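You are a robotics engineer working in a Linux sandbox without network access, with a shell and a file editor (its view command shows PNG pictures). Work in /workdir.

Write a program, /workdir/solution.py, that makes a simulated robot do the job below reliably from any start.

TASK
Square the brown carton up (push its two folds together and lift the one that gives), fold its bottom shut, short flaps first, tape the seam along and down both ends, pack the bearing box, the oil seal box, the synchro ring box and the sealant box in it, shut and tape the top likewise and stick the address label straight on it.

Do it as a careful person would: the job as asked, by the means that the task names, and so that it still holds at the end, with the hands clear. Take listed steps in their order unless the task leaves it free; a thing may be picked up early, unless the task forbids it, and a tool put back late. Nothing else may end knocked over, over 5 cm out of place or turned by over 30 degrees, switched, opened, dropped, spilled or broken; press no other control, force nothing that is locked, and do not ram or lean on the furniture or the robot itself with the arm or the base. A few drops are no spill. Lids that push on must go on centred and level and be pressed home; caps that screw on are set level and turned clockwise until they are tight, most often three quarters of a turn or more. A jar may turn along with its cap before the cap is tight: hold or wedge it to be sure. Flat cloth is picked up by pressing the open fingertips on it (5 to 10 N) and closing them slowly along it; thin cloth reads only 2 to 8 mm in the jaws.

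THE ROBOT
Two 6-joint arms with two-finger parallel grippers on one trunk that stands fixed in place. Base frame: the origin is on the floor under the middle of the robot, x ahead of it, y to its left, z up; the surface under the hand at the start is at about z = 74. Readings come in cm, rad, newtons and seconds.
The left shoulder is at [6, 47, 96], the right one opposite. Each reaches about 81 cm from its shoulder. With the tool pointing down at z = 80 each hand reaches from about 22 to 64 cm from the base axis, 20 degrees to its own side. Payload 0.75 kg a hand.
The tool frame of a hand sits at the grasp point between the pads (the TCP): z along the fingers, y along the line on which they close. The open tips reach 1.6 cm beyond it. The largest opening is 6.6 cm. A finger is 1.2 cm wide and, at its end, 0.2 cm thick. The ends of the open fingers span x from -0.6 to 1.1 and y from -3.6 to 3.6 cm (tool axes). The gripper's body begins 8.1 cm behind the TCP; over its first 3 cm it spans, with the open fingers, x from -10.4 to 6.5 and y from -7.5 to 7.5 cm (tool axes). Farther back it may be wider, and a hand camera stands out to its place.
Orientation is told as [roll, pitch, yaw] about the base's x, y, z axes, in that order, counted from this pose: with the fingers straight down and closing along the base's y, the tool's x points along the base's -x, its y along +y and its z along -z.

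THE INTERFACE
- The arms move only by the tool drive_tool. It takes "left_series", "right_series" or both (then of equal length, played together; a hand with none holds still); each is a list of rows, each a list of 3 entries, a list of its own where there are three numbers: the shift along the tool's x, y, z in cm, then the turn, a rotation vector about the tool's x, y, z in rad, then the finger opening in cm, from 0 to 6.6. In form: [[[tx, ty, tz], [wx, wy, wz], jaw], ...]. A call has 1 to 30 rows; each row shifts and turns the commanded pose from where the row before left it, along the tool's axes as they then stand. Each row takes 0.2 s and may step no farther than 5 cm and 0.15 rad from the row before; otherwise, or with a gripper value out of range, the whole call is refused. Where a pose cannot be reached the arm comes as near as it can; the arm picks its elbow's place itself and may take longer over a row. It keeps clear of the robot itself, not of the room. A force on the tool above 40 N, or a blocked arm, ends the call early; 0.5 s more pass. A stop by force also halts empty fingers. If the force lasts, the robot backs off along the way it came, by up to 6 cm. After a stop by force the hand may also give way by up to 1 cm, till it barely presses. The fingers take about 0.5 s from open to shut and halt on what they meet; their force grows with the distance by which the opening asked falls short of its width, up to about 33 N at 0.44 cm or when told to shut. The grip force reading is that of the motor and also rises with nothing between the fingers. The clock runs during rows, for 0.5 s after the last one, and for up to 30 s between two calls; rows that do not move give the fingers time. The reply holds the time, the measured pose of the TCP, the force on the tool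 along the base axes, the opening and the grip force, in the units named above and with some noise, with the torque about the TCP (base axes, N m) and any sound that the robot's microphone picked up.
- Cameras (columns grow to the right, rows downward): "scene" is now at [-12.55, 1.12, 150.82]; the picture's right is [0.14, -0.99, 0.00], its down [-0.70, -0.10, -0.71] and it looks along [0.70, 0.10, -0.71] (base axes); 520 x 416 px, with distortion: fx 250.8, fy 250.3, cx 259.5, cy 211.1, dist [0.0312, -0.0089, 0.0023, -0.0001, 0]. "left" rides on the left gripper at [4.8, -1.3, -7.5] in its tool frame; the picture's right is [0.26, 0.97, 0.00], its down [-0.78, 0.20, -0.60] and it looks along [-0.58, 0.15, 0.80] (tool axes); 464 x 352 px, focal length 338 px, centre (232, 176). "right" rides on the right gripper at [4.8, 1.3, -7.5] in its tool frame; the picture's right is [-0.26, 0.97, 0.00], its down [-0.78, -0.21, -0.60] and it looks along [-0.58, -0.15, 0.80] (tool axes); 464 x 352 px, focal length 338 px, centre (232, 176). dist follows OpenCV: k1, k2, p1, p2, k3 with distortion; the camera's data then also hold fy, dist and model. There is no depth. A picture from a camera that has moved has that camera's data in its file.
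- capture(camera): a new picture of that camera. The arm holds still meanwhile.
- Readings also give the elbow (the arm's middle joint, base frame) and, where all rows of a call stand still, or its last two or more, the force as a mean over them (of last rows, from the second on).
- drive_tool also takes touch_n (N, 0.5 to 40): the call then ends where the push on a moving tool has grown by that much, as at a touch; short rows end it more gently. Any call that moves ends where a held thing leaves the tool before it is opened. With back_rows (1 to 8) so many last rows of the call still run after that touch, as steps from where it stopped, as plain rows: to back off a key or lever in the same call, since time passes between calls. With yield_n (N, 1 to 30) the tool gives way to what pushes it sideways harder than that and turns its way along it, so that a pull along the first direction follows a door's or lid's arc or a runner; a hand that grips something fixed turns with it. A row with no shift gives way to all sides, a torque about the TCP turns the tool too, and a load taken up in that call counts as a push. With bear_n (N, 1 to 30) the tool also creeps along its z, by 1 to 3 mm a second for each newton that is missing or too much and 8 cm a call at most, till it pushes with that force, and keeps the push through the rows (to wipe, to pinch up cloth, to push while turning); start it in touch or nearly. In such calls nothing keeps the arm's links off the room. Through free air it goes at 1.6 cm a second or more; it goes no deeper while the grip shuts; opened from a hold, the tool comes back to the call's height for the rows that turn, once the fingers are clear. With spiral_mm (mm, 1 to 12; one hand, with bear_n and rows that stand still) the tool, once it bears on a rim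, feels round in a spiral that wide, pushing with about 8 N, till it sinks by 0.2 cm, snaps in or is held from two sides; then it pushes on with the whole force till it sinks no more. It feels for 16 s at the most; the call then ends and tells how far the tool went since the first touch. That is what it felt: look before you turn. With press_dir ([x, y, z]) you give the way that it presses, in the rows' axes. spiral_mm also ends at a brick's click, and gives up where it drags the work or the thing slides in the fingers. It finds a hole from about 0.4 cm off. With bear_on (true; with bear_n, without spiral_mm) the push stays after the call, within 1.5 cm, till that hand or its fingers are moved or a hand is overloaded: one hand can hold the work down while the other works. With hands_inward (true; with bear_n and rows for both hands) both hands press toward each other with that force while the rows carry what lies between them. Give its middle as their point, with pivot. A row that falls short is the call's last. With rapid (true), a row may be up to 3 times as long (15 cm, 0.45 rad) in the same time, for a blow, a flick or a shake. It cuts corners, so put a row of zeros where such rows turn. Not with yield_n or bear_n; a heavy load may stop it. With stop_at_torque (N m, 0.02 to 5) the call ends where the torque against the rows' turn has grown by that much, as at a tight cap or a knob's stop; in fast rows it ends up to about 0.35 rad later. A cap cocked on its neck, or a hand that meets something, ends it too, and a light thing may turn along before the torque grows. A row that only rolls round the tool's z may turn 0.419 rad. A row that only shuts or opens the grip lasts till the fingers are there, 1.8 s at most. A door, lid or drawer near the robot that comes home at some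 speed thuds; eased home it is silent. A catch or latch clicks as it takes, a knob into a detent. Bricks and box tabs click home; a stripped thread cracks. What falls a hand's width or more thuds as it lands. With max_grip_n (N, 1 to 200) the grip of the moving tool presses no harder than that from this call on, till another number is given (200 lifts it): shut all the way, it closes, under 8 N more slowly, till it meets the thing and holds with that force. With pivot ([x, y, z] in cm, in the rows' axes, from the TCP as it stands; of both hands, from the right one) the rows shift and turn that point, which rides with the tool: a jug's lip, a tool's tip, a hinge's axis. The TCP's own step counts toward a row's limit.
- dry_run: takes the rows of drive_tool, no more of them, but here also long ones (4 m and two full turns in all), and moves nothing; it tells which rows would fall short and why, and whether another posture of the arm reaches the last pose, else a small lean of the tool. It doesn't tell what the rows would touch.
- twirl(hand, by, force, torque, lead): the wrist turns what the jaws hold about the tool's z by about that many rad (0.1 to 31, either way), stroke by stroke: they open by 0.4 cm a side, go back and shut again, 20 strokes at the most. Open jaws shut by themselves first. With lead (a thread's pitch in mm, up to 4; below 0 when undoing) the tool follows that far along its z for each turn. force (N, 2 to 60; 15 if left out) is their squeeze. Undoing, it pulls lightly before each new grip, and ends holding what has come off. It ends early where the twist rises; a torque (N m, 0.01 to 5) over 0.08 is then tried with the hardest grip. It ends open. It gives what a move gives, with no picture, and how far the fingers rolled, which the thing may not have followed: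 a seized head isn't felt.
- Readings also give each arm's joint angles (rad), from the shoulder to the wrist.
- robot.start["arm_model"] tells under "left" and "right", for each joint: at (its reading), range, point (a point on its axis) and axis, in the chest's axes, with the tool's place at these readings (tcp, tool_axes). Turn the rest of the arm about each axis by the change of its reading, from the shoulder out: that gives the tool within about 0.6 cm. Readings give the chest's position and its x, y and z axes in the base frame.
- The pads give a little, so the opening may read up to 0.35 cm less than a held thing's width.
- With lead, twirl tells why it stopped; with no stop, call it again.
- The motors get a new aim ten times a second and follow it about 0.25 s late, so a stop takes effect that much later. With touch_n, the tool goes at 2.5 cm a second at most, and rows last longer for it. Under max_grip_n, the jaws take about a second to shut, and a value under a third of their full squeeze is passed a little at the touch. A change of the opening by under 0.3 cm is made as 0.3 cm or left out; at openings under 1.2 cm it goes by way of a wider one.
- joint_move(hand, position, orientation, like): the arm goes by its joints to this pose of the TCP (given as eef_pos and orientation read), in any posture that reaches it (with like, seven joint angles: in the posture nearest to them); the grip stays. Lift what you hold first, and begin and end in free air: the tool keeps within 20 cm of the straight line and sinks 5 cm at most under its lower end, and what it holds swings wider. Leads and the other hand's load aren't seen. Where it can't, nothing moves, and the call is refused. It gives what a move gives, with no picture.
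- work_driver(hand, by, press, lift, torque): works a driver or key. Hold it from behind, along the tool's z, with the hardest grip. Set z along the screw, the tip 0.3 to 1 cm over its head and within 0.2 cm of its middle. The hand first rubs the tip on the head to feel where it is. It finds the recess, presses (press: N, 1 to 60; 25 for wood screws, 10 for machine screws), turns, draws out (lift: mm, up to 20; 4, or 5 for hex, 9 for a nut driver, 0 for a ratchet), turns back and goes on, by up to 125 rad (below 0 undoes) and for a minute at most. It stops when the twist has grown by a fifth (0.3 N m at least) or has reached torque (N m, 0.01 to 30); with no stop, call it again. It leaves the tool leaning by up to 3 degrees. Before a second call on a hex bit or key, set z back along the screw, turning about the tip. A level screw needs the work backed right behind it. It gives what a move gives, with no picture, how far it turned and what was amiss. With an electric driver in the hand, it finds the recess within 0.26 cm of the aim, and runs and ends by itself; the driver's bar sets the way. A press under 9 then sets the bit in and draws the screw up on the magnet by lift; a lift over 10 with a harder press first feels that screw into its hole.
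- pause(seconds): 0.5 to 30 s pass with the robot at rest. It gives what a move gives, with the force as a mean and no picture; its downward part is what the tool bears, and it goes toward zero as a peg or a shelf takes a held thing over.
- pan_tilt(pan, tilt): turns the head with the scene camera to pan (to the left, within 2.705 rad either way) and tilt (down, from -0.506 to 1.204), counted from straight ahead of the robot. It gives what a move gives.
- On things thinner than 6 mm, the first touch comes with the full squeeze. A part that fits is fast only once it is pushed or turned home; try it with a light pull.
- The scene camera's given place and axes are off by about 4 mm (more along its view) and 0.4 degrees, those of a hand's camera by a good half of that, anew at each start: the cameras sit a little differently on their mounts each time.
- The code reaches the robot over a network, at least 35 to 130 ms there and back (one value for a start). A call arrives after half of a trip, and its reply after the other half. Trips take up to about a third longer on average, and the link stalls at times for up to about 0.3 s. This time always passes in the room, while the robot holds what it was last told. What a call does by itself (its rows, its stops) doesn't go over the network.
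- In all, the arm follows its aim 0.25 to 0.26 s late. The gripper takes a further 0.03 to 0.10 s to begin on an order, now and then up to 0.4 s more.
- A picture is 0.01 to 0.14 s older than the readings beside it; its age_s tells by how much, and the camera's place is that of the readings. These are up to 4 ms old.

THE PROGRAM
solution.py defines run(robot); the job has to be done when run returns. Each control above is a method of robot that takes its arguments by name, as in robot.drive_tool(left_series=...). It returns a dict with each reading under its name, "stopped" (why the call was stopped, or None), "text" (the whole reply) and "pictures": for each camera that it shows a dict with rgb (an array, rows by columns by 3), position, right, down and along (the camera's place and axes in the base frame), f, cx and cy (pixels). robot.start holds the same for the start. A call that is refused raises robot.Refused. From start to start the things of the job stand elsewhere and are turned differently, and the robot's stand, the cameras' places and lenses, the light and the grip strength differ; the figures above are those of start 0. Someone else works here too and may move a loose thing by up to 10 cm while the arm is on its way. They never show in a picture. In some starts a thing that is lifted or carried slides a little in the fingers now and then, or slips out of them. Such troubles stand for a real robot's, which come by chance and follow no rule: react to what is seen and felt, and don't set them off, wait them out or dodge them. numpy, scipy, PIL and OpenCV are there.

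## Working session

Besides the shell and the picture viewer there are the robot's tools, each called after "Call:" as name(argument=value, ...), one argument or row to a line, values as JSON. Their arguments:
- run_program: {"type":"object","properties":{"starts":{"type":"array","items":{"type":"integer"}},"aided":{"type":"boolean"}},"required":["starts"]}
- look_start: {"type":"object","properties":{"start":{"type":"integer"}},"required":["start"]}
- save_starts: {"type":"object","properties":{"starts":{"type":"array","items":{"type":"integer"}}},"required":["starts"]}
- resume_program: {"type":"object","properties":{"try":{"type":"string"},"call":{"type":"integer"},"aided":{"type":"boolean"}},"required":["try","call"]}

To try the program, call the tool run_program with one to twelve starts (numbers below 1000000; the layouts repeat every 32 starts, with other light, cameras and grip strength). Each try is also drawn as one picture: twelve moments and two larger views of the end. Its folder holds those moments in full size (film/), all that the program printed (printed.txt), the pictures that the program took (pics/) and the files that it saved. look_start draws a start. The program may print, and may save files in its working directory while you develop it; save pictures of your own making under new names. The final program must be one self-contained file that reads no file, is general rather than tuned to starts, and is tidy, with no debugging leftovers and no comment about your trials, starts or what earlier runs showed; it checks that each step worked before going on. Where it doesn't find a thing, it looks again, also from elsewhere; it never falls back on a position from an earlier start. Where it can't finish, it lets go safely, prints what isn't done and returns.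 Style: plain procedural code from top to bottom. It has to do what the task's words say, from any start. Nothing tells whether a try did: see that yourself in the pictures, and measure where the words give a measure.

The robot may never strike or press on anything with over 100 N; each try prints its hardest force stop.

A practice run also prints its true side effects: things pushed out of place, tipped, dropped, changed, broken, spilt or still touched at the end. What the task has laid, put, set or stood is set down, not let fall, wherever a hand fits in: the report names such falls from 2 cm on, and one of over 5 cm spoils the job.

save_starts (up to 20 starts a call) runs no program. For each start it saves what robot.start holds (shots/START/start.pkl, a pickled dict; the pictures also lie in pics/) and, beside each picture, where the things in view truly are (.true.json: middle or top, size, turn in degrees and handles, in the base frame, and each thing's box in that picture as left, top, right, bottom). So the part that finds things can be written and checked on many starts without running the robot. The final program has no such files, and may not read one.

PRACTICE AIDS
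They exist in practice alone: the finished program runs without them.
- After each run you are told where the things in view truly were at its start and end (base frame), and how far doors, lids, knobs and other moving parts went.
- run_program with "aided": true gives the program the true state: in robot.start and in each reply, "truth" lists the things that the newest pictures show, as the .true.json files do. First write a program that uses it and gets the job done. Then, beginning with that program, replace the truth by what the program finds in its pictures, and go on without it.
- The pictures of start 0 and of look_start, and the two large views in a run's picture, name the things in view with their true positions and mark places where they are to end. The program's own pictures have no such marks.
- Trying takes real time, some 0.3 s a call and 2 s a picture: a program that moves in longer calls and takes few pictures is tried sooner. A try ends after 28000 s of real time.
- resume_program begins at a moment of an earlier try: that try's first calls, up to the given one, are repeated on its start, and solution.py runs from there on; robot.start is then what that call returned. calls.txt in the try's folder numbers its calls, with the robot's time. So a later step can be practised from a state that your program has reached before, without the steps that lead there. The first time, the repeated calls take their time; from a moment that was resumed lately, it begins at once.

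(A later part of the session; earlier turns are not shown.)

```bash
cd /workdir; cat src/c_open.py src/d_flaps.py
```

```text
# ---------------------------------------------------------------- squaring the carton up
# The tube lies on a long wall. A is the fold at its left end, u points from A along that wall, and the
# short walls stand at the wall angle; the other fold, C, is the upper right corner.

HOOK = 5.0


def tube_pose():
    """A, u and the wall angle."""
    carton = state['carton']
    u, angle = heading(carton['yaw']), np.radians(carton['walls'])
    return carton['place'] - (LENGTH + WIDTH * np.cos(angle)) / 2 * u, u, angle


def tube_corner(A, u, angle):
    return A + (LENGTH + WIDTH * np.cos(angle)) * u + (CARD + WIDTH * np.sin(angle)) * UP


def expect_tube(A, u, degrees):
    expect_carton(place=level(A + tube_corner(A, u, np.radians(degrees))) / 2 + TABLE * UP, walls=degrees)


def backstop(point, u, tilt=0.33):
    """The left hand, shut, with the front edge of its tips over a point; tilted more where its reach needs that."""
    poses = [tip_at(point - 0.6 * u, tilted(u, tilt + more), 0.0) for more in np.arange(0, 0.3, 0.03)]
    return next((pose for pose in poses if slack('left', *pose[:2]) > 0.03), poses[-1])


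def hook(point, u, tilt=0.3, finger=1):
    """The right hand, open along the tube, with its outer (1) or inner (-1) fingertip at a point."""
    R = frame(-UP * np.cos(tilt) - u * np.sin(tilt), -u)
    return tip_at(point + finger * HOOK / 2 * R[:, 1], R, HOOK)


def pry():
    """Push the folds together, with the right fingertip as high as its crease, and lift that fold."""
    A, u, angle = tube_pose()
    C = level(tube_corner(A, u, angle)) + TABLE * UP
    travel('left', backstop(A - 1.0 * u + 6 * UP, u))
    travel('right', hook(C + 1.7 * u + 6 * UP, u))
    confirm_carton()
    C = C + feel_table('right', hook(C + 1.7 * u, u)) * UP
    A = A - 0.8 * u + (feel_table('left', backstop(A - 1.2 * u, u)) - 0.1) * UP
    #D print('table', A[2], C[2])
    move(4, left=backstop(A, u))
    bias = -0.4
    for height in (0.85, 0.85, 0.85, 1.0, 1.0, 1.0, 0.7, 0.7, 0.7):
        steer('right', [hook(C + 1.2 * u + (height + bias) * UP, u)] * 3, 4)
        move(4, right=hook(C - 2.4 * u + (height + bias) * UP, u))
        miss = (measured('right')[0] - hook(C + height * UP, u)[0])[2]
        #D brief('contact h %.2f bias %.2f miss %.2f' % (height, bias, miss), *HANDS)
        if abs(miss) < 0.15:
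            for push, lift in ((3.6, 0.5), (4.2, 3.0), (5.2, 4.0)):
                stopped = move(3, left=backstop(A + 0.3 * push * u, u),
                               right=hook(C - push * u + (height + bias + lift) * UP, u))
                #D brief('push %.1f' % push, *HANDS)
                if stopped:
                    break
            see_carton(walls=(2, 26))
            if state['carton']['walls'] > 7:
                return
            move(6, left=backstop(A, u), right=hook(C + 1.2 * u + 3 * UP, u))
        bias = np.clip(bias - 0.8 * miss, -1.2, 0.5)
    raise Again('the carton does not open')


def raise_tube():
    """Swing the walls past upright, the left hand backing fold A and shoving the tube clear of the board."""
    A, u, _ = tube_pose()
    shove = max(s for s in np.arange(0, 13.0)
                if s == 0 or slack('left', *tip_at(A + (s + 2.4) * u, tilted(u, 0.45))) > 0.03)
    #D print('shove', shove)
    for degrees, squeeze, share in ((25, 4.5, 0), (40, 3, 0), (50, 1.5, 0.3), (55, 1, 0.7), (62, 0.5, 1), (76, 0.5, 1),
                                    (90, 0.5, 1), (100, 0.5, 1)):
        angle, fold = np.radians(degrees), A + shove * share * u
        high = np.clip((degrees - 40) / 15, 0, 1)
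        on_wall = fold + 2.5 * high * (np.cos(angle) * u + np.sin(angle) * UP) + 0.6 * u
        move(6, left=backstop(on_wall, u, np.interp(degrees, (40, 55, 76), (0.33, 0.55, 0.85))),
             right=hook(tube_corner(fold, u, angle) - squeeze * u - 0.4 * UP, u))
        correct('right', [u], 0.5)
        correct('left', [] if high else [UP], 0.5)
        #D brief('raise %.0f' % degrees, *HANDS)
    expect_tube(A + shove * u, u, 110)
    see_carton(walls=(20, 135))
    need(state['carton']['walls'] > 90, 'the carton does not rise')


def crease_tube():
    """Press the tube over to its stop, so that it springs back square."""
    A, u, angle = tube_pose()
    on_top = lambda a, depth, tilt=0.1: hook(tube_corner(A, u, a) - (HOOK + 0.3) * u + (CARD - depth) * UP, u, tilt, -1)
    move(4, right=on_top(angle + 0.1, 0.8, 0.2))
    #D brief('pressed', *HANDS)
    move(8, left=[shifted('left', up * UP - back * u) for up, back in ((3.5, 4), (15, 16), (24, 24))])
    move(6, right=[on_top(a, 0.8) for a in np.linspace(angle + 0.1, np.radians(142), 5)[1:]])
    #D brief('over', *HANDS)
    move(6, right=[on_top(a, d) for a, d in zip(np.radians([130, 120, 110, 100, 92]), (0.8, 0.6, 0.3, 0, -0.5))])
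    move(8, right=shifted('right', 7 * UP))
    #D brief('free')
    expect_tube(A + 3 * u, u, 86)


def square_up():
    see_carton(HANDS, walls=(2, 110))
    need(state['carton']['walls'] < 12, 'the carton stands askew')
    pry()
    raise_tube()
    crease_tube()
    see_carton(HANDS, walls=(20, 110))
    need(state['carton']['walls'] > 70, 'the carton springs back')


# ---------------------------------------------------------------- standing the carton up and turning it over
# A standing carton is given by its middle and by f, the level direction of its length, away from the robot.

WORK_YAW = 0.06


def free_place(y=-11.0):
    """The place nearest to a wanted y where the carton stands clear of the board, the feeder and the tape gun."""
    places = np.array([(42.0, y + d, TABLE) for d in sorted(np.arange(-20, 20, 0.5), key=abs)])
    rim = np.array([(x, y, 0) for x in np.arange(-12, 13, 2) for y in (-8, 0, 8)] + [(x, y, 0) for x in (16, 20) for y in (-3, 3)])
    room = np.min([plan_distance(places[:, None] + rim, name).min(1) for name in ('board', 'gun', 'feeder')], 0)
    return places[np.minimum(room, 2.5).argmax()]


def pinch_flap(pose, approach, opening=5.0):
    """Come up to a flap's edge with the right hand and take hold of it."""
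    p, R = pose
    travel('right', (p + approach, R, opening))
    confirm_carton()
    steer('right', [(p + 0.7 * approach, R), pose])
    set_jaw('right', 0)
    #D rep('pinch', 'right')


def lower_carton():
    """Let the carton, which hangs in the right hand about 1.5 cm over the table, down till it stands, and let go."""
    correct('right')
    p, R = state['goal']['right']
    feel_table('right', (p - 1.5 * UP, R), (0.8,))
    #D brief('down', 'right')
    set_jaw('right', 4.0)
    move(right=shifted('right', 7 * UP))


def stand_up():
    """Take the square tube by its upper bottom flap and stand it on its top flaps at the work place."""
    see_carton(HANDS, walls=(60, 110))
    A, u, angle = tube_pose()
    v, tilt = np.cross(UP, u), 1.3
    reach = HEIGHT / 2 + FLAP
    grip = (WIDTH * np.sin(angle) + 1.5 * CARD) * UP + WIDTH * np.cos(angle) * u - (2 * reach - 1.9) * v
    edge = A + LENGTH / 2 * u + reach * v
    R = tilted(v, tilt, -np.pi / 2)
    pinch_flap((edge + grip, R), -6.5 * R[:, 2])
    place, route = free_place(), []
    for share in np.linspace(0, 1, 7)[1:]:
        pivot = edge + share * (place - (WIDTH / 2 + CARD) * v - edge) + 1.5 * min(1, 2 * share) * UP
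        route.append((pivot + turn(-u, share * np.pi / 2) @ grip, tilted(v, tilt * (1 - share), -np.pi / 2)))
    p, R = route[-1]
    for angle in np.linspace(0, WORK_YAW - np.pi / 2 - bearing(v), 5)[1:]:
        route.append((place + turn(UP, angle) @ (p - place), turn(UP, angle) @ R))
    move(10, right=route)
    lower_carton()
    expect_carton(attitude=STANDING, place=place, yaw=WORK_YAW, walls=90)
    see_carton(HANDS, walls=(72, 108))


def clamping(hand, middle, f, out, ahead, up, roll):
    """An open hand, level, with its fingertips so far out from a long wall of the standing carton."""
    toward = -SIDE[hand] * np.cross(UP, f)
    R = frame(toward, np.cross(UP, toward)) @ turn(UP, -SIDE[hand] * np.radians(roll)) @ turn((0, 1, 0), 0.07)
    return tip_at(middle + (1.3 + up) * UP + (ahead - 3.3) * f - (WIDTH / 2 + CARD + out) * toward, R, OPEN)


def tip_on_end():
    """Lift the carton between both hands and set it on its far end, with the open top toward the robot."""
    def both(speed, *place):
        move(speed, **{hand: clamping(hand, middle, f, *place) for hand in HANDS})
        for hand in HANDS:
            correct(hand, [np.cross(UP, f)], 0.7)
        #D brief(str(place), *HANDS)

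    see_carton(HANDS)
    middle, f = carton_pose()
    ahead = np.clip(49.5 - middle[0], 5, 10)
    for hand in HANDS:
        travel(hand, clamping(hand, middle, f, 4, 0, 6, 0))
    confirm_carton()
    both(10, 3, 0, 0, 0)
    both(10, 0.3, 0, 0, 0)
    state['trim']['left'][:3] -= 1.5 * f
    state['trim']['right'][:3] -= 0.7 * f
    both(5, -3, 0, 0, 0)
    for place in ((0, 4, 0), (0, 8, 0), (ahead / 2, 8, 45), (ahead, 6, 90)):
        both(8, -3, *place)
    for up in (2, -0.3, -1.0):
        both(5, -3, ahead, up, 90)
    for hand in HANDS:
        state['trim'][hand] *= 0.5
    both(5, 0, ahead, 0, 90)
    both(8, 4, ahead, 1.5, 90)
    both(12, 4, ahead, 16, 90)
    expect_carton(attitude=ON_END, place=state['carton']['place'] + (ahead - 4) * f, lower=90, **dict.fromkeys(FLAP_NAMES, 0))
    see_carton(HANDS)


def set_upright():
    """Take the carton, which stands on its end, by its right flap and roll it on to its bottom."""
    see_carton(HANDS)
    middle, f = carton_pose()
    n, place = np.cross(UP, f), free_place(-21)
    R = tilted(f, 1.22)
    grip = middle - (HEIGHT / 2 + FLAP - 1.9) * f - (WIDTH + CARD) / 2 * n
    pinch_flap((grip, R), -7 * R[:, 2])
    edge = level(middle) + (HEIGHT / 2 + CARD) * f + TABLE * UP
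    route = []
    for share in np.linspace(0, 1, 7)[1:]:
        Q = turn(UP, -share * bearing(f)) @ turn(n, share * np.pi / 2)
        pivot = edge + share * (place - (LENGTH / 2 + CARD) * heading(0) - edge) + 1.5 * min(1, 3 * share) * UP
        route.append((pivot + Q @ (grip - edge), Q @ R))
    move(10, right=route)
    lower_carton()
    expect_carton(attitude=STANDING, place=place, yaw=0.0)
    see_carton(HANDS)


def slide_to_work_place():
    """Take the open carton by its right flap and slide it to where both hands reach it well."""
    see_carton(HANDS, left=(-40, 10), right=(-40, 10))
    middle, f = carton_pose()
    place, R = free_place(), tilted(f, 0.0)
    upright = -(WIDTH + CARD) / 2 * np.cross(UP, f) + (HEIGHT / 2 + FLAP - 3.0) * UP
    pinch_flap((middle + upright + 5 * np.sin(np.radians(state['carton']['right'])) * np.cross(UP, f), R), 8 * UP, OPEN)
    Q = turn(UP, WORK_YAW - bearing(f))
    steer('right', [(level(place) + middle[2] * UP + Q @ upright, Q @ R)] * 2, 6)
    set_jaw('right', 4.0)
    move(right=shifted('right', 8 * UP))
    expect_carton(place=place, yaw=WORK_YAW)
    see_carton(HANDS, left=(-40, 10), right=(-40, 10))
    need(np.linalg.norm(state['carton']['place'] - place) < 2.5 and abs(state['carton']['yaw'] - WORK_YAW) < 0.09,
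         'the carton has not come to the work place')


# ---------------------------------------------------------------- folding the flaps

def on_long_flap(hand, middle, f, degrees, press, along, lead=2.2, radius=FLAP):
    """Shut fingers lying over a long flap's edge (or, with no lead, on its face) at a fold angle."""
    out, angle = SIDE[hand] * np.cross(UP, f), np.radians(degrees)
    R = tilted(-out, 1.1)
    edge = (middle + along * f + (WIDTH / 2 - radius * np.sin(angle) + CARD * np.cos(angle)) * out
            + (HEIGHT / 2 + radius * np.cos(angle) + CARD * np.sin(angle) - press) * UP)
    return tip_at(edge + lead * (R[:, 2] - 0.3 * R[:, 0]) - 0.6 * R[:, 0], R, 0.0)


def crease_short_flap(name):
    """Push a short flap far in, so that it springs back only part of the way; the left hand pins the carton."""
    middle, f = carton_pose()
    end = 1 if name == 'far' else -1
    pin = lambda press: on_long_flap('left', middle, f, state['carton']['left'], press, -6.5 * end, 1.6)
    hinge = middle + end * LENGTH / 2 * f + (HEIGHT / 2 - CARD) * UP
    R = tilted(end * f, 0.45, end * np.pi / 2)
    at = lambda inward, up: tip_at(hinge - end * inward * f + up * UP, R, 0.0)
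    travel('left', pin(-4.5))
    travel('right', at(-2, 12))
    confirm_carton()
    steer('left', [pin(-2.5), pin(-1.2)])
    move(5, left=pin(1.8))
    steer('right', [at(-2, 10), at(-2, 8.5)], 12)
    move(8, right=[at(*p) for p in ((-1.8, 6.6), (0, 6), (1.5, 5.0), (3, 3.6), (4.1, 1.6), (4.4, 0), (4.2, -1.8), (3.8, -3.8))])
    #D brief('deep', *HANDS)
    move(right=at(4.3, 13))
    move(left=pin(-4.5))
    expect_carton(**{name: 60})


def tuck_short_flaps():
    """Hold both short flaps down with the open right hand while the left folds its long flap over them."""
    middle, f = carton_pose()
    start = state['carton']['left']
    R = tilted(f, 0.62, np.pi / 2)
    top = middle + HEIGHT / 2 * UP
    holding = lambda up, far: tip_at(top + far * f - 3 * np.cross(UP, f) + up * UP - 3.45 * R[:, 1], R, OPEN)
    left = lambda degrees, press: on_long_flap('left', middle, f, degrees, press, 6.5, 1.6 + degrees / 150)
    travel('left', left(start, -4.5))
    travel('right', holding(12, 5.7))
    confirm_carton()
    steer('left', [left(start, -2.5), left(start, -1.2)])
    move(5, left=left(start, 1.8))
    steer('right', [holding(8, 5.7), holding(5, 5.7)])
    steer('right', [holding(1.5, 5.4), holding(-0.3, 5.2), holding(-0.3, 5.2)], 5)
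    #D brief('hold', *HANDS)
    move(5, left=[left(a, 2) for a in np.linspace(start, 50, 5)[1:]])
    #D brief('left', *HANDS)
    move(8, right=holding(16, 5))
    move(5, left=[pose for pose in (left(a, 2) for a in (65, 73, 80, 85, 90)) if slack('left', *pose[:2]) > 0.02] or left(55, 2))
    #D brief('down', *HANDS)
    move(8, left=[left(70, 0), left(55, -2), left(45, -5)])
    expect_carton(left=42, far=87, near=84)


def close_long_flaps():
    """Fold the right long flap, then the left one, whose finger ends holding both."""
    middle, f = carton_pose()
    start = state['carton']['right']
    left = lambda degrees, press: on_long_flap('left', middle, f, degrees, press, -4, 1.9)
    right = lambda degrees, press, *face: on_long_flap('right', middle, f, degrees, press, 4, *face)
    travel('right', right(start, -5))
    steer('left', [left(42, -4), left(42, -2)])
    steer('right', [right(start, -3), right(start, -1.5)])
    move(5, left=[left(42, 1), left(50, 2)], right=[right(start, 0), right(start, 1.5)])
    move(5, right=[right(a, 2) for a in np.linspace(start, 90, 7)[1:]])
    #D brief('right', *HANDS)
    move(8, right=[right(70, 0), right(55, -2), right(50, -4.5), right(47, -4, 0, 5.7)])
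    move(5, right=[right(a, press, 0, 5.7) for a, press in ((47, 0.5), (60, 1.2), (75, 1.5), (90, 1.5))])
    #D brief('face', *HANDS)
    move(5, left=[left(a, press) for a, press in ((60, 2), (75, 2.5), (90, 4))])
    #D brief('both', *HANDS)
    move(8, right=right(90, -8, 0, 5))
    bear_down('left', left(90, -0.3))
    #D brief('held', 'left')
    expect_carton(left=88, right=88, far=90, near=90)


def fold_flaps():
    """Shut the upper flaps, the short ones first; the left hand stays on the long ones."""
    ranges = {'left': (-40, 60), 'right': (-40, 60), 'far': (-15, 90), 'near': (-15, 90)}
    see_carton(HANDS, **ranges)
    if state['carton']['left'] < 25:
        for name in ('far', 'near'):
            if state['carton'][name] < 45:
                crease_short_flap(name)
                see_carton(HANDS, **ranges)
                need(state['carton'][name] > 45, 'the %s short flap does not stay folded' % name)
        tuck_short_flaps()
        see_carton(HANDS, **ranges)
    need(state['carton']['left'] > 25 and min(state['carton']['far'], state['carton']['near']) > 70,
         'the short flaps do not stay under the long one')
    close_long_flaps()
    see_carton(right=(30, 90))
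    need(state['carton']['right'] > 70, 'the long flaps do not stay shut')
    expect_carton(right=88)
```

```bash
cd /workdir; cat src/e_tape.py src/f_pack.py src/g_label.py src/z_dbg.py
```

```text
# ---------------------------------------------------------------- taping
# The gun's frame has its origin in the roller, x from the handle toward the roller and z along the roller.
# state['grip'] is the right hand's pose in that frame.

GRIP_ON_HANDLE = (vec(-18.4, 3.3, -0.7), POINTING_DOWN)


def with_gun(roller, G, *jaw):
    return (roller + G @ state['grip'][0], G @ state['grip'][1]) + jaw


def gun_tipped(degrees, lift=0.0):
    """The hand's pose with the gun tipped up on its roller end by so much, and drawn in from its place meanwhile."""
    roller, G = state['gun']
    angle, share = np.radians(degrees), min(1.0, degrees / 48)
    H = turn(UP, -share * bearing(G[:, 0])) @ G @ turn((0, 1, 0), angle) @ turn((1, 0, 0), angle)
    roller = roller + share * vec(50 - roller[0], -0.5 * (45 + roller[1]), 0)
    rest = 1.3 * np.sqrt(1 - H[2, 2] ** 2) - GUN_HALF_WIDTH + lift
    return with_gun(roller + rest * UP + GUN_HALF_WIDTH * H[:, 2], H)


def gun_over(middle, f, along, up, lean=10, aside=0.0):
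    """The hand's pose with the roller so far along and over the seam, and the gun leaning toward the robot."""
    angle = np.radians(lean)
    x, y = f * np.sin(angle) - UP * np.cos(angle), f * np.cos(angle) + UP * np.sin(angle)
    roller = middle + along * f + (HEIGHT / 2 + CARD + up) * UP + aside * np.cross(UP, f)
    return with_gun(roller, np.stack([x, y, np.cross(x, y)], 1))


def take_gun(middle, f):
    state['grip'] = GRIP_ON_HANDLE
    move(4, left=shifted('left', -1.4 * UP))
    travel('right', gun_tipped(0, 11) + (5.5,))
    steer('right', [gun_tipped(0, lift) for lift in (5, 4, 1.5, 0)])
    set_jaw('right', 0)
    steer('right', [gun_tipped(degrees) for degrees in (12, 24, 36, 48)])
    steer('right', [gun_tipped(62, 4), gun_over(middle, f, 9, 0, 10, -24), gun_over(middle, f, 14.5, -2, 10, -14)], 12)
    state['grip'] = see_gun_in_hand()


def put_gun_back(middle, f):
    move(10, right=[gun_over(middle, f, -12, 2, 30, -18), gun_over(middle, f, 2, 1, 20, -28), gun_tipped(48, 5)])
    state['grip'] = GRIP_ON_HANDLE
    correct('right')
    steer('right', [gun_tipped(48, 2)] + [gun_tipped(degrees, 0.3) for degrees in (48, 36, 24, 12, 0)])
    set_jaw('right', 5.5)
    move(right=shifted('right', 12 * UP))


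def lay_tape(middle, f):
    """Roll tape up the far wall, along the seam and down the near wall, while the left hand holds the carton."""
    st = lambda tag: tape_st(tag, middle + 5.4 * UP, f)
    loose = gap('right')

    def roll(*places, pressing=()):
        for place in places:
            steer('right', [gun_over(middle, f, *place)], 5, pressing)
            watch_gun()

    def roll_on_wall(end, heights, lean, wanted):
        # Pressing the roller on a wall twists the handle, which prises the fingers apart: the gap is the gauge.
        along = 12.4
        for _ in range(9):
            roll((end * along, heights[0], lean), pressing=[f])
            if gap('right') - loose > wanted - 0.04:
                break
            along -= 0.6
        st('wall %.1f' % along)
        for up in heights[1:]:
            along -= np.clip(5 * (wanted - (gap('right') - loose)), -0.4, 0.5)
            roll((end * along, up, lean), pressing=[f]); st('on %.1f' % along)
        return end * along

    roll((15, -4, 10, -6), (14.5, -5), (13.5, -5)); st('beside')
    along = roll_on_wall(1, (-5, -4, -3, -2, -1, -0.2), 10, 0.13)
    roll((along + 0.6, 0.7, 11), pressing=[f]); st('edge')
    state['trim']['right'][2] -= 1.5
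    roll((9.5, 0.5, 14), (8.3, 0.3, 16)); st('over')
    roll((7, 0.2, 18), (5.5, 0.2, 20), (3.5, 0.2, 22), (1, 0.2, 22)); st('top')
    n = np.cross(UP, f)
    beside = lambda up: tip_at(middle - 3 * f + 5.8 * n + (HEIGHT / 2 + CARD + up) * UP, tilted(-n, 1.2))
    move(6, left=[shifted('left', 7 * UP), beside(7), beside(1)])
    state['trim']['left'][2] = 0
    move(4, left=beside(-1.8)); rep('', 'left')
    roll((-1.5, 0.2, 22), (-4, 0.2, 22), (-6.5, 0.2, 22), (-9, 0.2, 22), (-11, 0.3, 22), (-12.5, 0.4, 22)); st('top')
    roll((-14.5, 1, 26), (-15.5, -0.5, 34)); st('past')
    roll((-15, -2, 43), (-13.5, -2, 50)); st('lean')
    along = roll_on_wall(-1, (-2, -3, -4), 52, 0.2)
    roll((along - 0.2, -4.3, 43), (along - 0.4, -4.5, 34), (along - 0.6, -4.5, 27), pressing=[f]); st('cut')
    roll((-15, -4.5, 30), (-16.5, -4, 32, -4), (-16.5, -2, 35, -12)); st('away'); truth()


# ---------------------------------------------------------------- packing

# For each box: its size, where it goes along the carton, and how high what it lies on is
PACKING = {'bearing box': ((5.2, 5.2, 2.2), -6.3, 0.0), 'oil seal box': ((5.5, 5.5, 2.0), 0.0, 0.0),
           'synchro ring box': ((5.6, 5.6, 3.0), 6.5, 0.0), 'sealant box': ((11.5, 3.4, 2.8), -3.0, 2.2)}
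GRIP_DEPTH = 1.2


def splay_long_flaps(middle, f):
    """Bend both long flaps outward, so that a hand passes between them."""
    def both(degrees, press):
        return {hand: on_long_flap(hand, middle, f, degrees, press, -2, 2.0) for hand in HANDS}

    for hand in HANDS:
        travel(hand, both(0, -5)[hand])
        steer(hand, [both(0, press)[hand] for press in (-3, -1.5)])
    for degrees, press in ((0, 1.5), (-15, 1.5), (-30, 1.5), (-45, 1.5), (-45, -5)):
        move(6, **both(degrees, press)); brief('splay', *HANDS)


def gripping(top, yaw, tilt, off=0.0):
    """The pose that holds a box, given by the middle of its top; the box stands out by off on the camera's side."""
    return tip_at(top - off * heading(yaw) - GRIP_DEPTH * UP, tilted(heading(yaw), tilt, np.pi))


def ease(hand, pose):
    """How comfortably a hand gets down to a pose; below 0 it doesn't."""
    p, R = pose[:2]
    return min(slack(hand, p, R), slack(hand, p + 7 * UP, R), 0.1 * clearance(hand, joints_for(hand, p + 3 * UP, R))[0], 0.25)


def grip_yaws(name, yaw):
    size = PACKING[name][0]
    return yaw + np.arange(0, 2 * np.pi, np.pi / 2 if size[0] == size[1] else np.pi)


def relay_spot():
    """A free place on the table that both hands reach."""
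    spots = np.array([(x, y, TABLE) for x in np.arange(32, 46.0) for y in np.arange(-22, 14.0)])
    room = [0.3 * (57 - np.hypot(*(spots - SHOULDER['right'])[:, :2].T)), 0.2 * (66 - np.hypot(*(spots - SHOULDER['left'])[:, :2].T))]
    for name, margin in (('board', 6), ('carton', 8)):
        room.append(plan_distance(spots, name) - margin)
    return spots[np.min(room, 0).argmax()]


def pick(hand, name, top, yaw, tilt, off):
    """Take a box from above."""
    p, R = gripping(top, yaw, tilt, off)
    travel(hand, (p + 7 * UP, R, OPEN))
    steer(hand, [(p + z * UP, R) for z in (4, 2.5, 2.2, 2.0, 0.7, 0)], 6); rep('around', hand)
    set_jaw(hand, 0); rep('picked', hand)
    move(**{hand: shifted(hand, 7 * UP)})


def set_down(hand, name, pose, above):
    p, R = pose
    travel(hand, (p + above * UP, R))
    steer(hand, [(p + z * UP, R) for z in (above - 1, 3, 1.2, 0.3, -0.2)]); rep('down', hand)
    set_jaw(hand, min(OPEN, PACKING[name][0][1] + 1.5))
    move(**{hand: (p + above * UP, R)})


def relay(name, top, yaw):
    """Bring a box within the right hand's reach."""
    spot = relay_spot() + PACKING[name][0][2] * UP
    ways = [(min(ease('left', gripping(top, a, tilt)), ease('left', gripping(spot, b, tilt))) - 0.1 * abs(tilt), a, b, tilt)
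            for tilt in (0, 0.15, -0.15, 0.3, -0.3, 0.45, -0.45) for a in grip_yaws(name, yaw) for b in np.arange(0, 6.2, np.pi / 4)]
    score, at_pick, at_spot, tilt = max(ways); print('relay', spot, max(ways))
    pick('left', name, top, at_pick, tilt, 0.0)
    set_down('left', name, gripping(spot, at_spot, tilt), 7)
    park('left')


def pack(name):
    size, along, rest = PACKING[name]
    off, lean = (1.2, 0.12) if abs(along) > 5 else (0.0, 0.0)
    for attempt in range(2):
        top, yaw = see_small_box(name)
        score, yaw, tilt = max((ease('right', gripping(top, a, t, off)) - 0.2 * abs(t - lean), a, t)
                               for t in lean + vec(0, -0.12, 0.12) for a in grip_yaws(name, yaw))
        print(name, top, 'right ease %.2f' % score)
        if score > 0.03 or attempt:
            break
        relay(name, top, yaw)
    pick('right', name, top, yaw, tilt, off)
    middle, f, _ = see_box()
    place = level(middle) + along * f + (TABLE + 2 * CARD + rest + size[2]) * UP
    set_down('right', name, gripping(place, bearing(f if along > 0 else -f), lean, off), TABLE + 21 - place[2] + GRIP_DEPTH + 1)
    brief('packed'); print(DBG['truth'].get(name))


# ---------------------------------------------------------------- the label

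LABEL_LENGTH, LABEL_WIDTH, LABEL_PINCH = 11.4, 7.6, 1.2


def label_axes(f, pitch, skew, roll):
    """Tool axes that hold the label by its near end, askew for reach, with the label pitched down along f."""
    return turn(np.cross(UP, f), pitch) @ turn(UP, skew) @ tilted(f, 1.25, roll)


def comfort(hand, poses, flip):
    """The least slack over poses, counting a straight wrist as a limit."""
    return min(min(slack(hand, *pose[:2], flip), abs(joints_for(hand, *pose[:2], flip)[4]) - 0.15) for pose in poses)


def stick_label(middle, f):
    edge, along = state['label']
    top = middle + (HEIGHT / 2 + CARD) * UP
    free = LABEL_LENGTH - LABEL_PINCH
    near = top + (LABEL_PINCH - LABEL_LENGTH / 2) * f
    fetch = lambda *grip: [tip_at(edge + inward * along + up * UP, label_axes(along, 0, *grip))
                           for inward, up in ((-5, 0), (-1, 0), (LABEL_PINCH, 0), (-3, 0.5), (-9, 3), (-10, 9))]
    lay = lambda *grip: [tip_at(near + free * (1 - np.cos(a)) * f + (0.4 + free * np.sin(a)) * UP, label_axes(f, 0.25, *grip))
                         for a in (0.95, 0.75, 0.6, 0.45, 0.3, 0.15, 0.0)]
    ways = [(min(comfort(h, fetch(-SIDE[h] * skew, roll), a), comfort(h, lay(-SIDE[h] * skew, roll), b), 0.25) - 0.1 * skew
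             + 0.03 * (roll * SIDE[h] < 0) + 0.02 * (a == b), h, (-SIDE[h] * skew, roll), a, b)
            for h in HANDS for skew in (0.2, 0.5, 0.8) for roll in (np.pi / 2, -np.pi / 2) for a in (False, True) for b in (False, True)]
    score, hand, grip, fetch_flip, lay_flip = max(ways); print('label', max(ways))
    helper = other(hand)
    lab = lambda tag: print(tag, tip(hand).round(1), force(hand).round(), force(helper).round(), [v for k, v in truth().get('address label', {}).items() if k in ('centre', 'yaw', 'tilt')])
    poses = fetch(*grip)
    travel(hand, poses[0] + (3.0,), fetch_flip)
    steer(hand, poses[:3])
    set_jaw(hand, 0); lab('pinched')
    move(5, **{hand: poses[3:]}); lab('off')
    poses = lay(*grip)
    travel(hand, (poses[0][0] + 4 * UP, poses[0][1]), lay_flip)
    steer(hand, poses[:2]); lab('over')
    steer(hand, poses[2:], 4); lab('down')
    n = np.cross(UP, f)
    R = tilted(unit(n - f), 0.6) if helper == 'right' else tilted(unit(-n - 0.2 * f), 1.1)
    press = lambda s, up: tip_at(top + s * f + up * UP, R, 0.0)
    travel(helper, press(0, 7))
    steer(helper, [press(0, 4), press(0, 2)])
    move(4, **{helper: press(0, -1.8)}); lab('held')
    set_jaw(hand, 1.5)
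    back = unit(level(poses[0][1][:, 2]))
    for d in (1.5, 3, 4.5, 6):
        move(3, **{hand: (poses[-1][0] - d * back + 0.1 * d * UP, poses[0][1])}); lab('out %.1f' % d)
    truth(hand)
    move(**{hand: shifted(hand, 6 * UP - 3 * back)}); lab('up'); park(hand)
    move(**{helper: press(0, 7)})
    R = tilted(f, 0.0)
    travel('right', tip_at(top + 6 * UP, R, 5.5))
    for s in (4.8, 1.6, -1.6, -4.8):
        steer('right', [tip_at(top + s * f + 2.5 * UP, R)])
        move(6, right=[tip_at(top + s * f + z * UP, R) for z in (-1.5, 3)])
    park('right'); lab('done')


# ================= development aids
import pickle, copy, glob, os, sys, time, warnings
warnings.simplefilter('ignore')
np.set_printoptions(precision=2, suppress=True, linewidth=190, legacy='1.25')
Rot = Rotation
DBG = {'n': 0, 'log': {}, 'calls': [], 'marks': {}, 'truth': {}}
DBGV = False
FROM = ()
class Proxy:
    def __init__(s, r): s.r = r; s.start = r.start; s.Refused = r.Refused
    def __getattr__(s, name):
        f = getattr(s.r, name)
        def g(**k):
            try: out = f(**k)
            except s.Refused as e:
                DBG['n'] += 1; print('REFUSED', name, str(e)[:200]); raise
            DBG['n'] += 1
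            if out.get('stopped'): print('#%d STOP' % DBG['n'], name, out['stopped'][:110])
            if 'out of reach' in out['text']: print('#%d OUT OF REACH' % DBG['n'], [l[:150] for l in out['text'].split('\n') if 'out of reach' in l])
            snd = [l[:100] for l in out['text'].split('\n') if 'sound' in l]
            if snd: print('#%d' % DBG['n'], snd)
            DBG['calls'].append((DBG['n'], name, copy.deepcopy(state.get('aim')), {a: b for a, b in k.items() if 'series' not in a}, {a: b for a, b in out.items() if a != 'pictures'}))
            if 'truth' in out: DBG['truth'] = {t['name'].replace('brown carton ', ''): t for t in out['truth']}
            if name == 'capture': mark()
            return out
        return g
def mark(tag=''):
    DBG['log'][DBG['n']] = copy.deepcopy({k: ({a: b for a, b in v.items() if a != 'pictures'} if k == 'reply' else v) for k, v in state.items() if k != 'robot'})
    if tag: DBG['marks'][tag] = DBG['n']; print('MARK', tag, 'call', DBG['n'], 't %.0f' % state['reply'].get('clock', 0), 'cpu %.0f' % time.process_time())
def force(h):
    r = state['reply']; return np.array(r.get(h + '_mean force', r[h + '_contact_force']), float)
def rep(tag, *hands):
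    mark()
    for h in hands or HANDS:
        p, R = measured(h); a, Ra = state['goal'][h]
        print('#%d %s %s tip' % (DBG['n'], tag, h[0]), tip(h).round(1), 'miss', (p - a).round(1), np.degrees(rotvec(R @ Ra.T)).round(0), 'trim', state['trim'][h][:3].round(1), 'F', force(h).round(0), 'gap', gap(h), 'q', joints(h).round(1))
def true_carton(T):
    th = None
    for k in ('left wall', 'right wall'):
        if k in T: th = np.radians(T[k]['now'])
    if 'back wall' in T: th = np.radians(180 - T['back wall']['now'])
    if th is None: th = np.pi / 2
    X, Y, Z = np.eye(3); e = vec(np.cos(th), 0, np.sin(th)); ne = vec(-np.sin(th), 0, np.cos(th))
    mid = {'front': (11 * X - .175 * Z, -X, 5.05), 'right': (22 * X + 7.5 * e - .175 * ne, -e, 4.68), 'back': (11 * X + 15 * e + .175 * Z, X, 5.05), 'left': (7.5 * e + .175 * ne, e, 4.68)}
    m, w = [], []
    for n, (c, ax, d) in mid.items():
        for end, sg in (('bottom', -1), ('top', 1)):
            t = T.get('%s %s flap' % (n, end))
            if t: m += [c + sg * d * Y, c + sg * d * Y - sg * 6 * ax]; w += [vec(*t['pivot']), vec(*t['pivot']) + 6 * vec(*t['axis'])]
        t = T.get(n + ' wall')
        if t: m += [c, c - 6 * Y]; w += [vec(*t['centre']), vec(*t['centre']) + 6 * vec(*t['axis'])]
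    assert len(m) > 2
    m, w = np.array(m), np.array(w)
    R = Rot.align_vectors(w - w.mean(0), m - m.mean(0))[0].as_matrix()
    o = w.mean(0) - R @ m.mean(0)
    return o, R, th
def true_line():
    T = DBG['truth']
    try: o, R, th = true_carton(T)
    except Exception as e: return 'no truth'
    c = o + R @ vec(11 + 7.5 * np.cos(th), 0, 7.5 * np.sin(th))
    return 'c %s yaw %.0f up %.0f/%.0f th %.0f ' % (c.round(1), np.degrees(bearing(R[:, 0])), np.degrees(np.arcsin(R[2, 0])), np.degrees(np.arcsin(R[2, 1])), np.degrees(th)) + ' '.join('%s%s%.0f' % (k[0], k.split()[1][0].upper(), t['now']) for k, t in sorted(T.items()) if 'flap' in k and abs(t['now']) > 1.5)
def brief(tag='', *hands):
    mark(); print('#%d' % DBG['n'], tag, true_line(), *['%s %s' % (h[0], tip(h).round(1)) for h in hands])
def saw(c, ranges):
    print('#%d SAW' % DBG['n'], c['place'][:2].round(1), 'yaw %.0f share %.2f' % (np.degrees(c['yaw']), c['share']), *['%s %.0f' % (k, c[k]) for k in ranges], '|', true_line())
def tape_st(tag, top, f):
    T = DBG['truth']; B = np.stack([f, np.cross(UP, f), UP]); p, R = measured('right'); o, Gm = held_gun(state['hold'])
    true = ''
    if 'red tape gun' in T:
        t = T['red tape gun']; d = vec(*t['centre']) - vec(*t['handles'][0])
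        G = Rot.align_vectors([d, Gm[:, 1]], [vec(9.35, 1.7, 0), vec(0, 1, 0)], weights=[1, 10])[0].as_matrix()
        true = (B @ (vec(*t['centre']) + G @ vec(14.15, -5.05, 0) - top)).round(1)
    mark(); print('#%d' % DBG['n'], tag, 'nom', (B @ (o - top)).round(1), 'true', true, 'trim', state['trim']['right'][:3].round(1), 'gap', gap('right'), 'hold', state['hold'].round(1), true_line())
def true_of(name):
    t = DBG['truth'].get(name); return t and (t['centre'], t['yaw'], t.get('tilt'))
real_run = run
def run(robot):
    robot = Proxy(robot)
    out = sys.stdout; sys.stdout = open('out.txt', 'w', buffering=1)
    try:
        if FROM:
            begin(robot)
            d = glob.glob('/workdir/runs/%03d_start%d' % FROM[:2])[0]
            old = pickle.load(open(d + '/log.pkl', 'rb'))
            state.update(old['log'][FROM[2]]); DBG['n'] = FROM[2]
            DBG['log'] = {k: v for k, v in old['log'].items() if k <= FROM[2]}
            if 'left_eef_pos' in robot.start: state['reply'] = robot.start
            main(robot)
        else: real_run(robot)
    except Failed as e: print('FAILED', e)
    except Exception:
        import traceback; print('CRASH', traceback.format_exc()[-900:])
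    finally:
        mark(); pickle.dump(DBG, open('log.pkl', 'wb')); sys.stdout.close(); sys.stdout = out
        print(open('out.txt').read().split('\n')[-2][:200])
```

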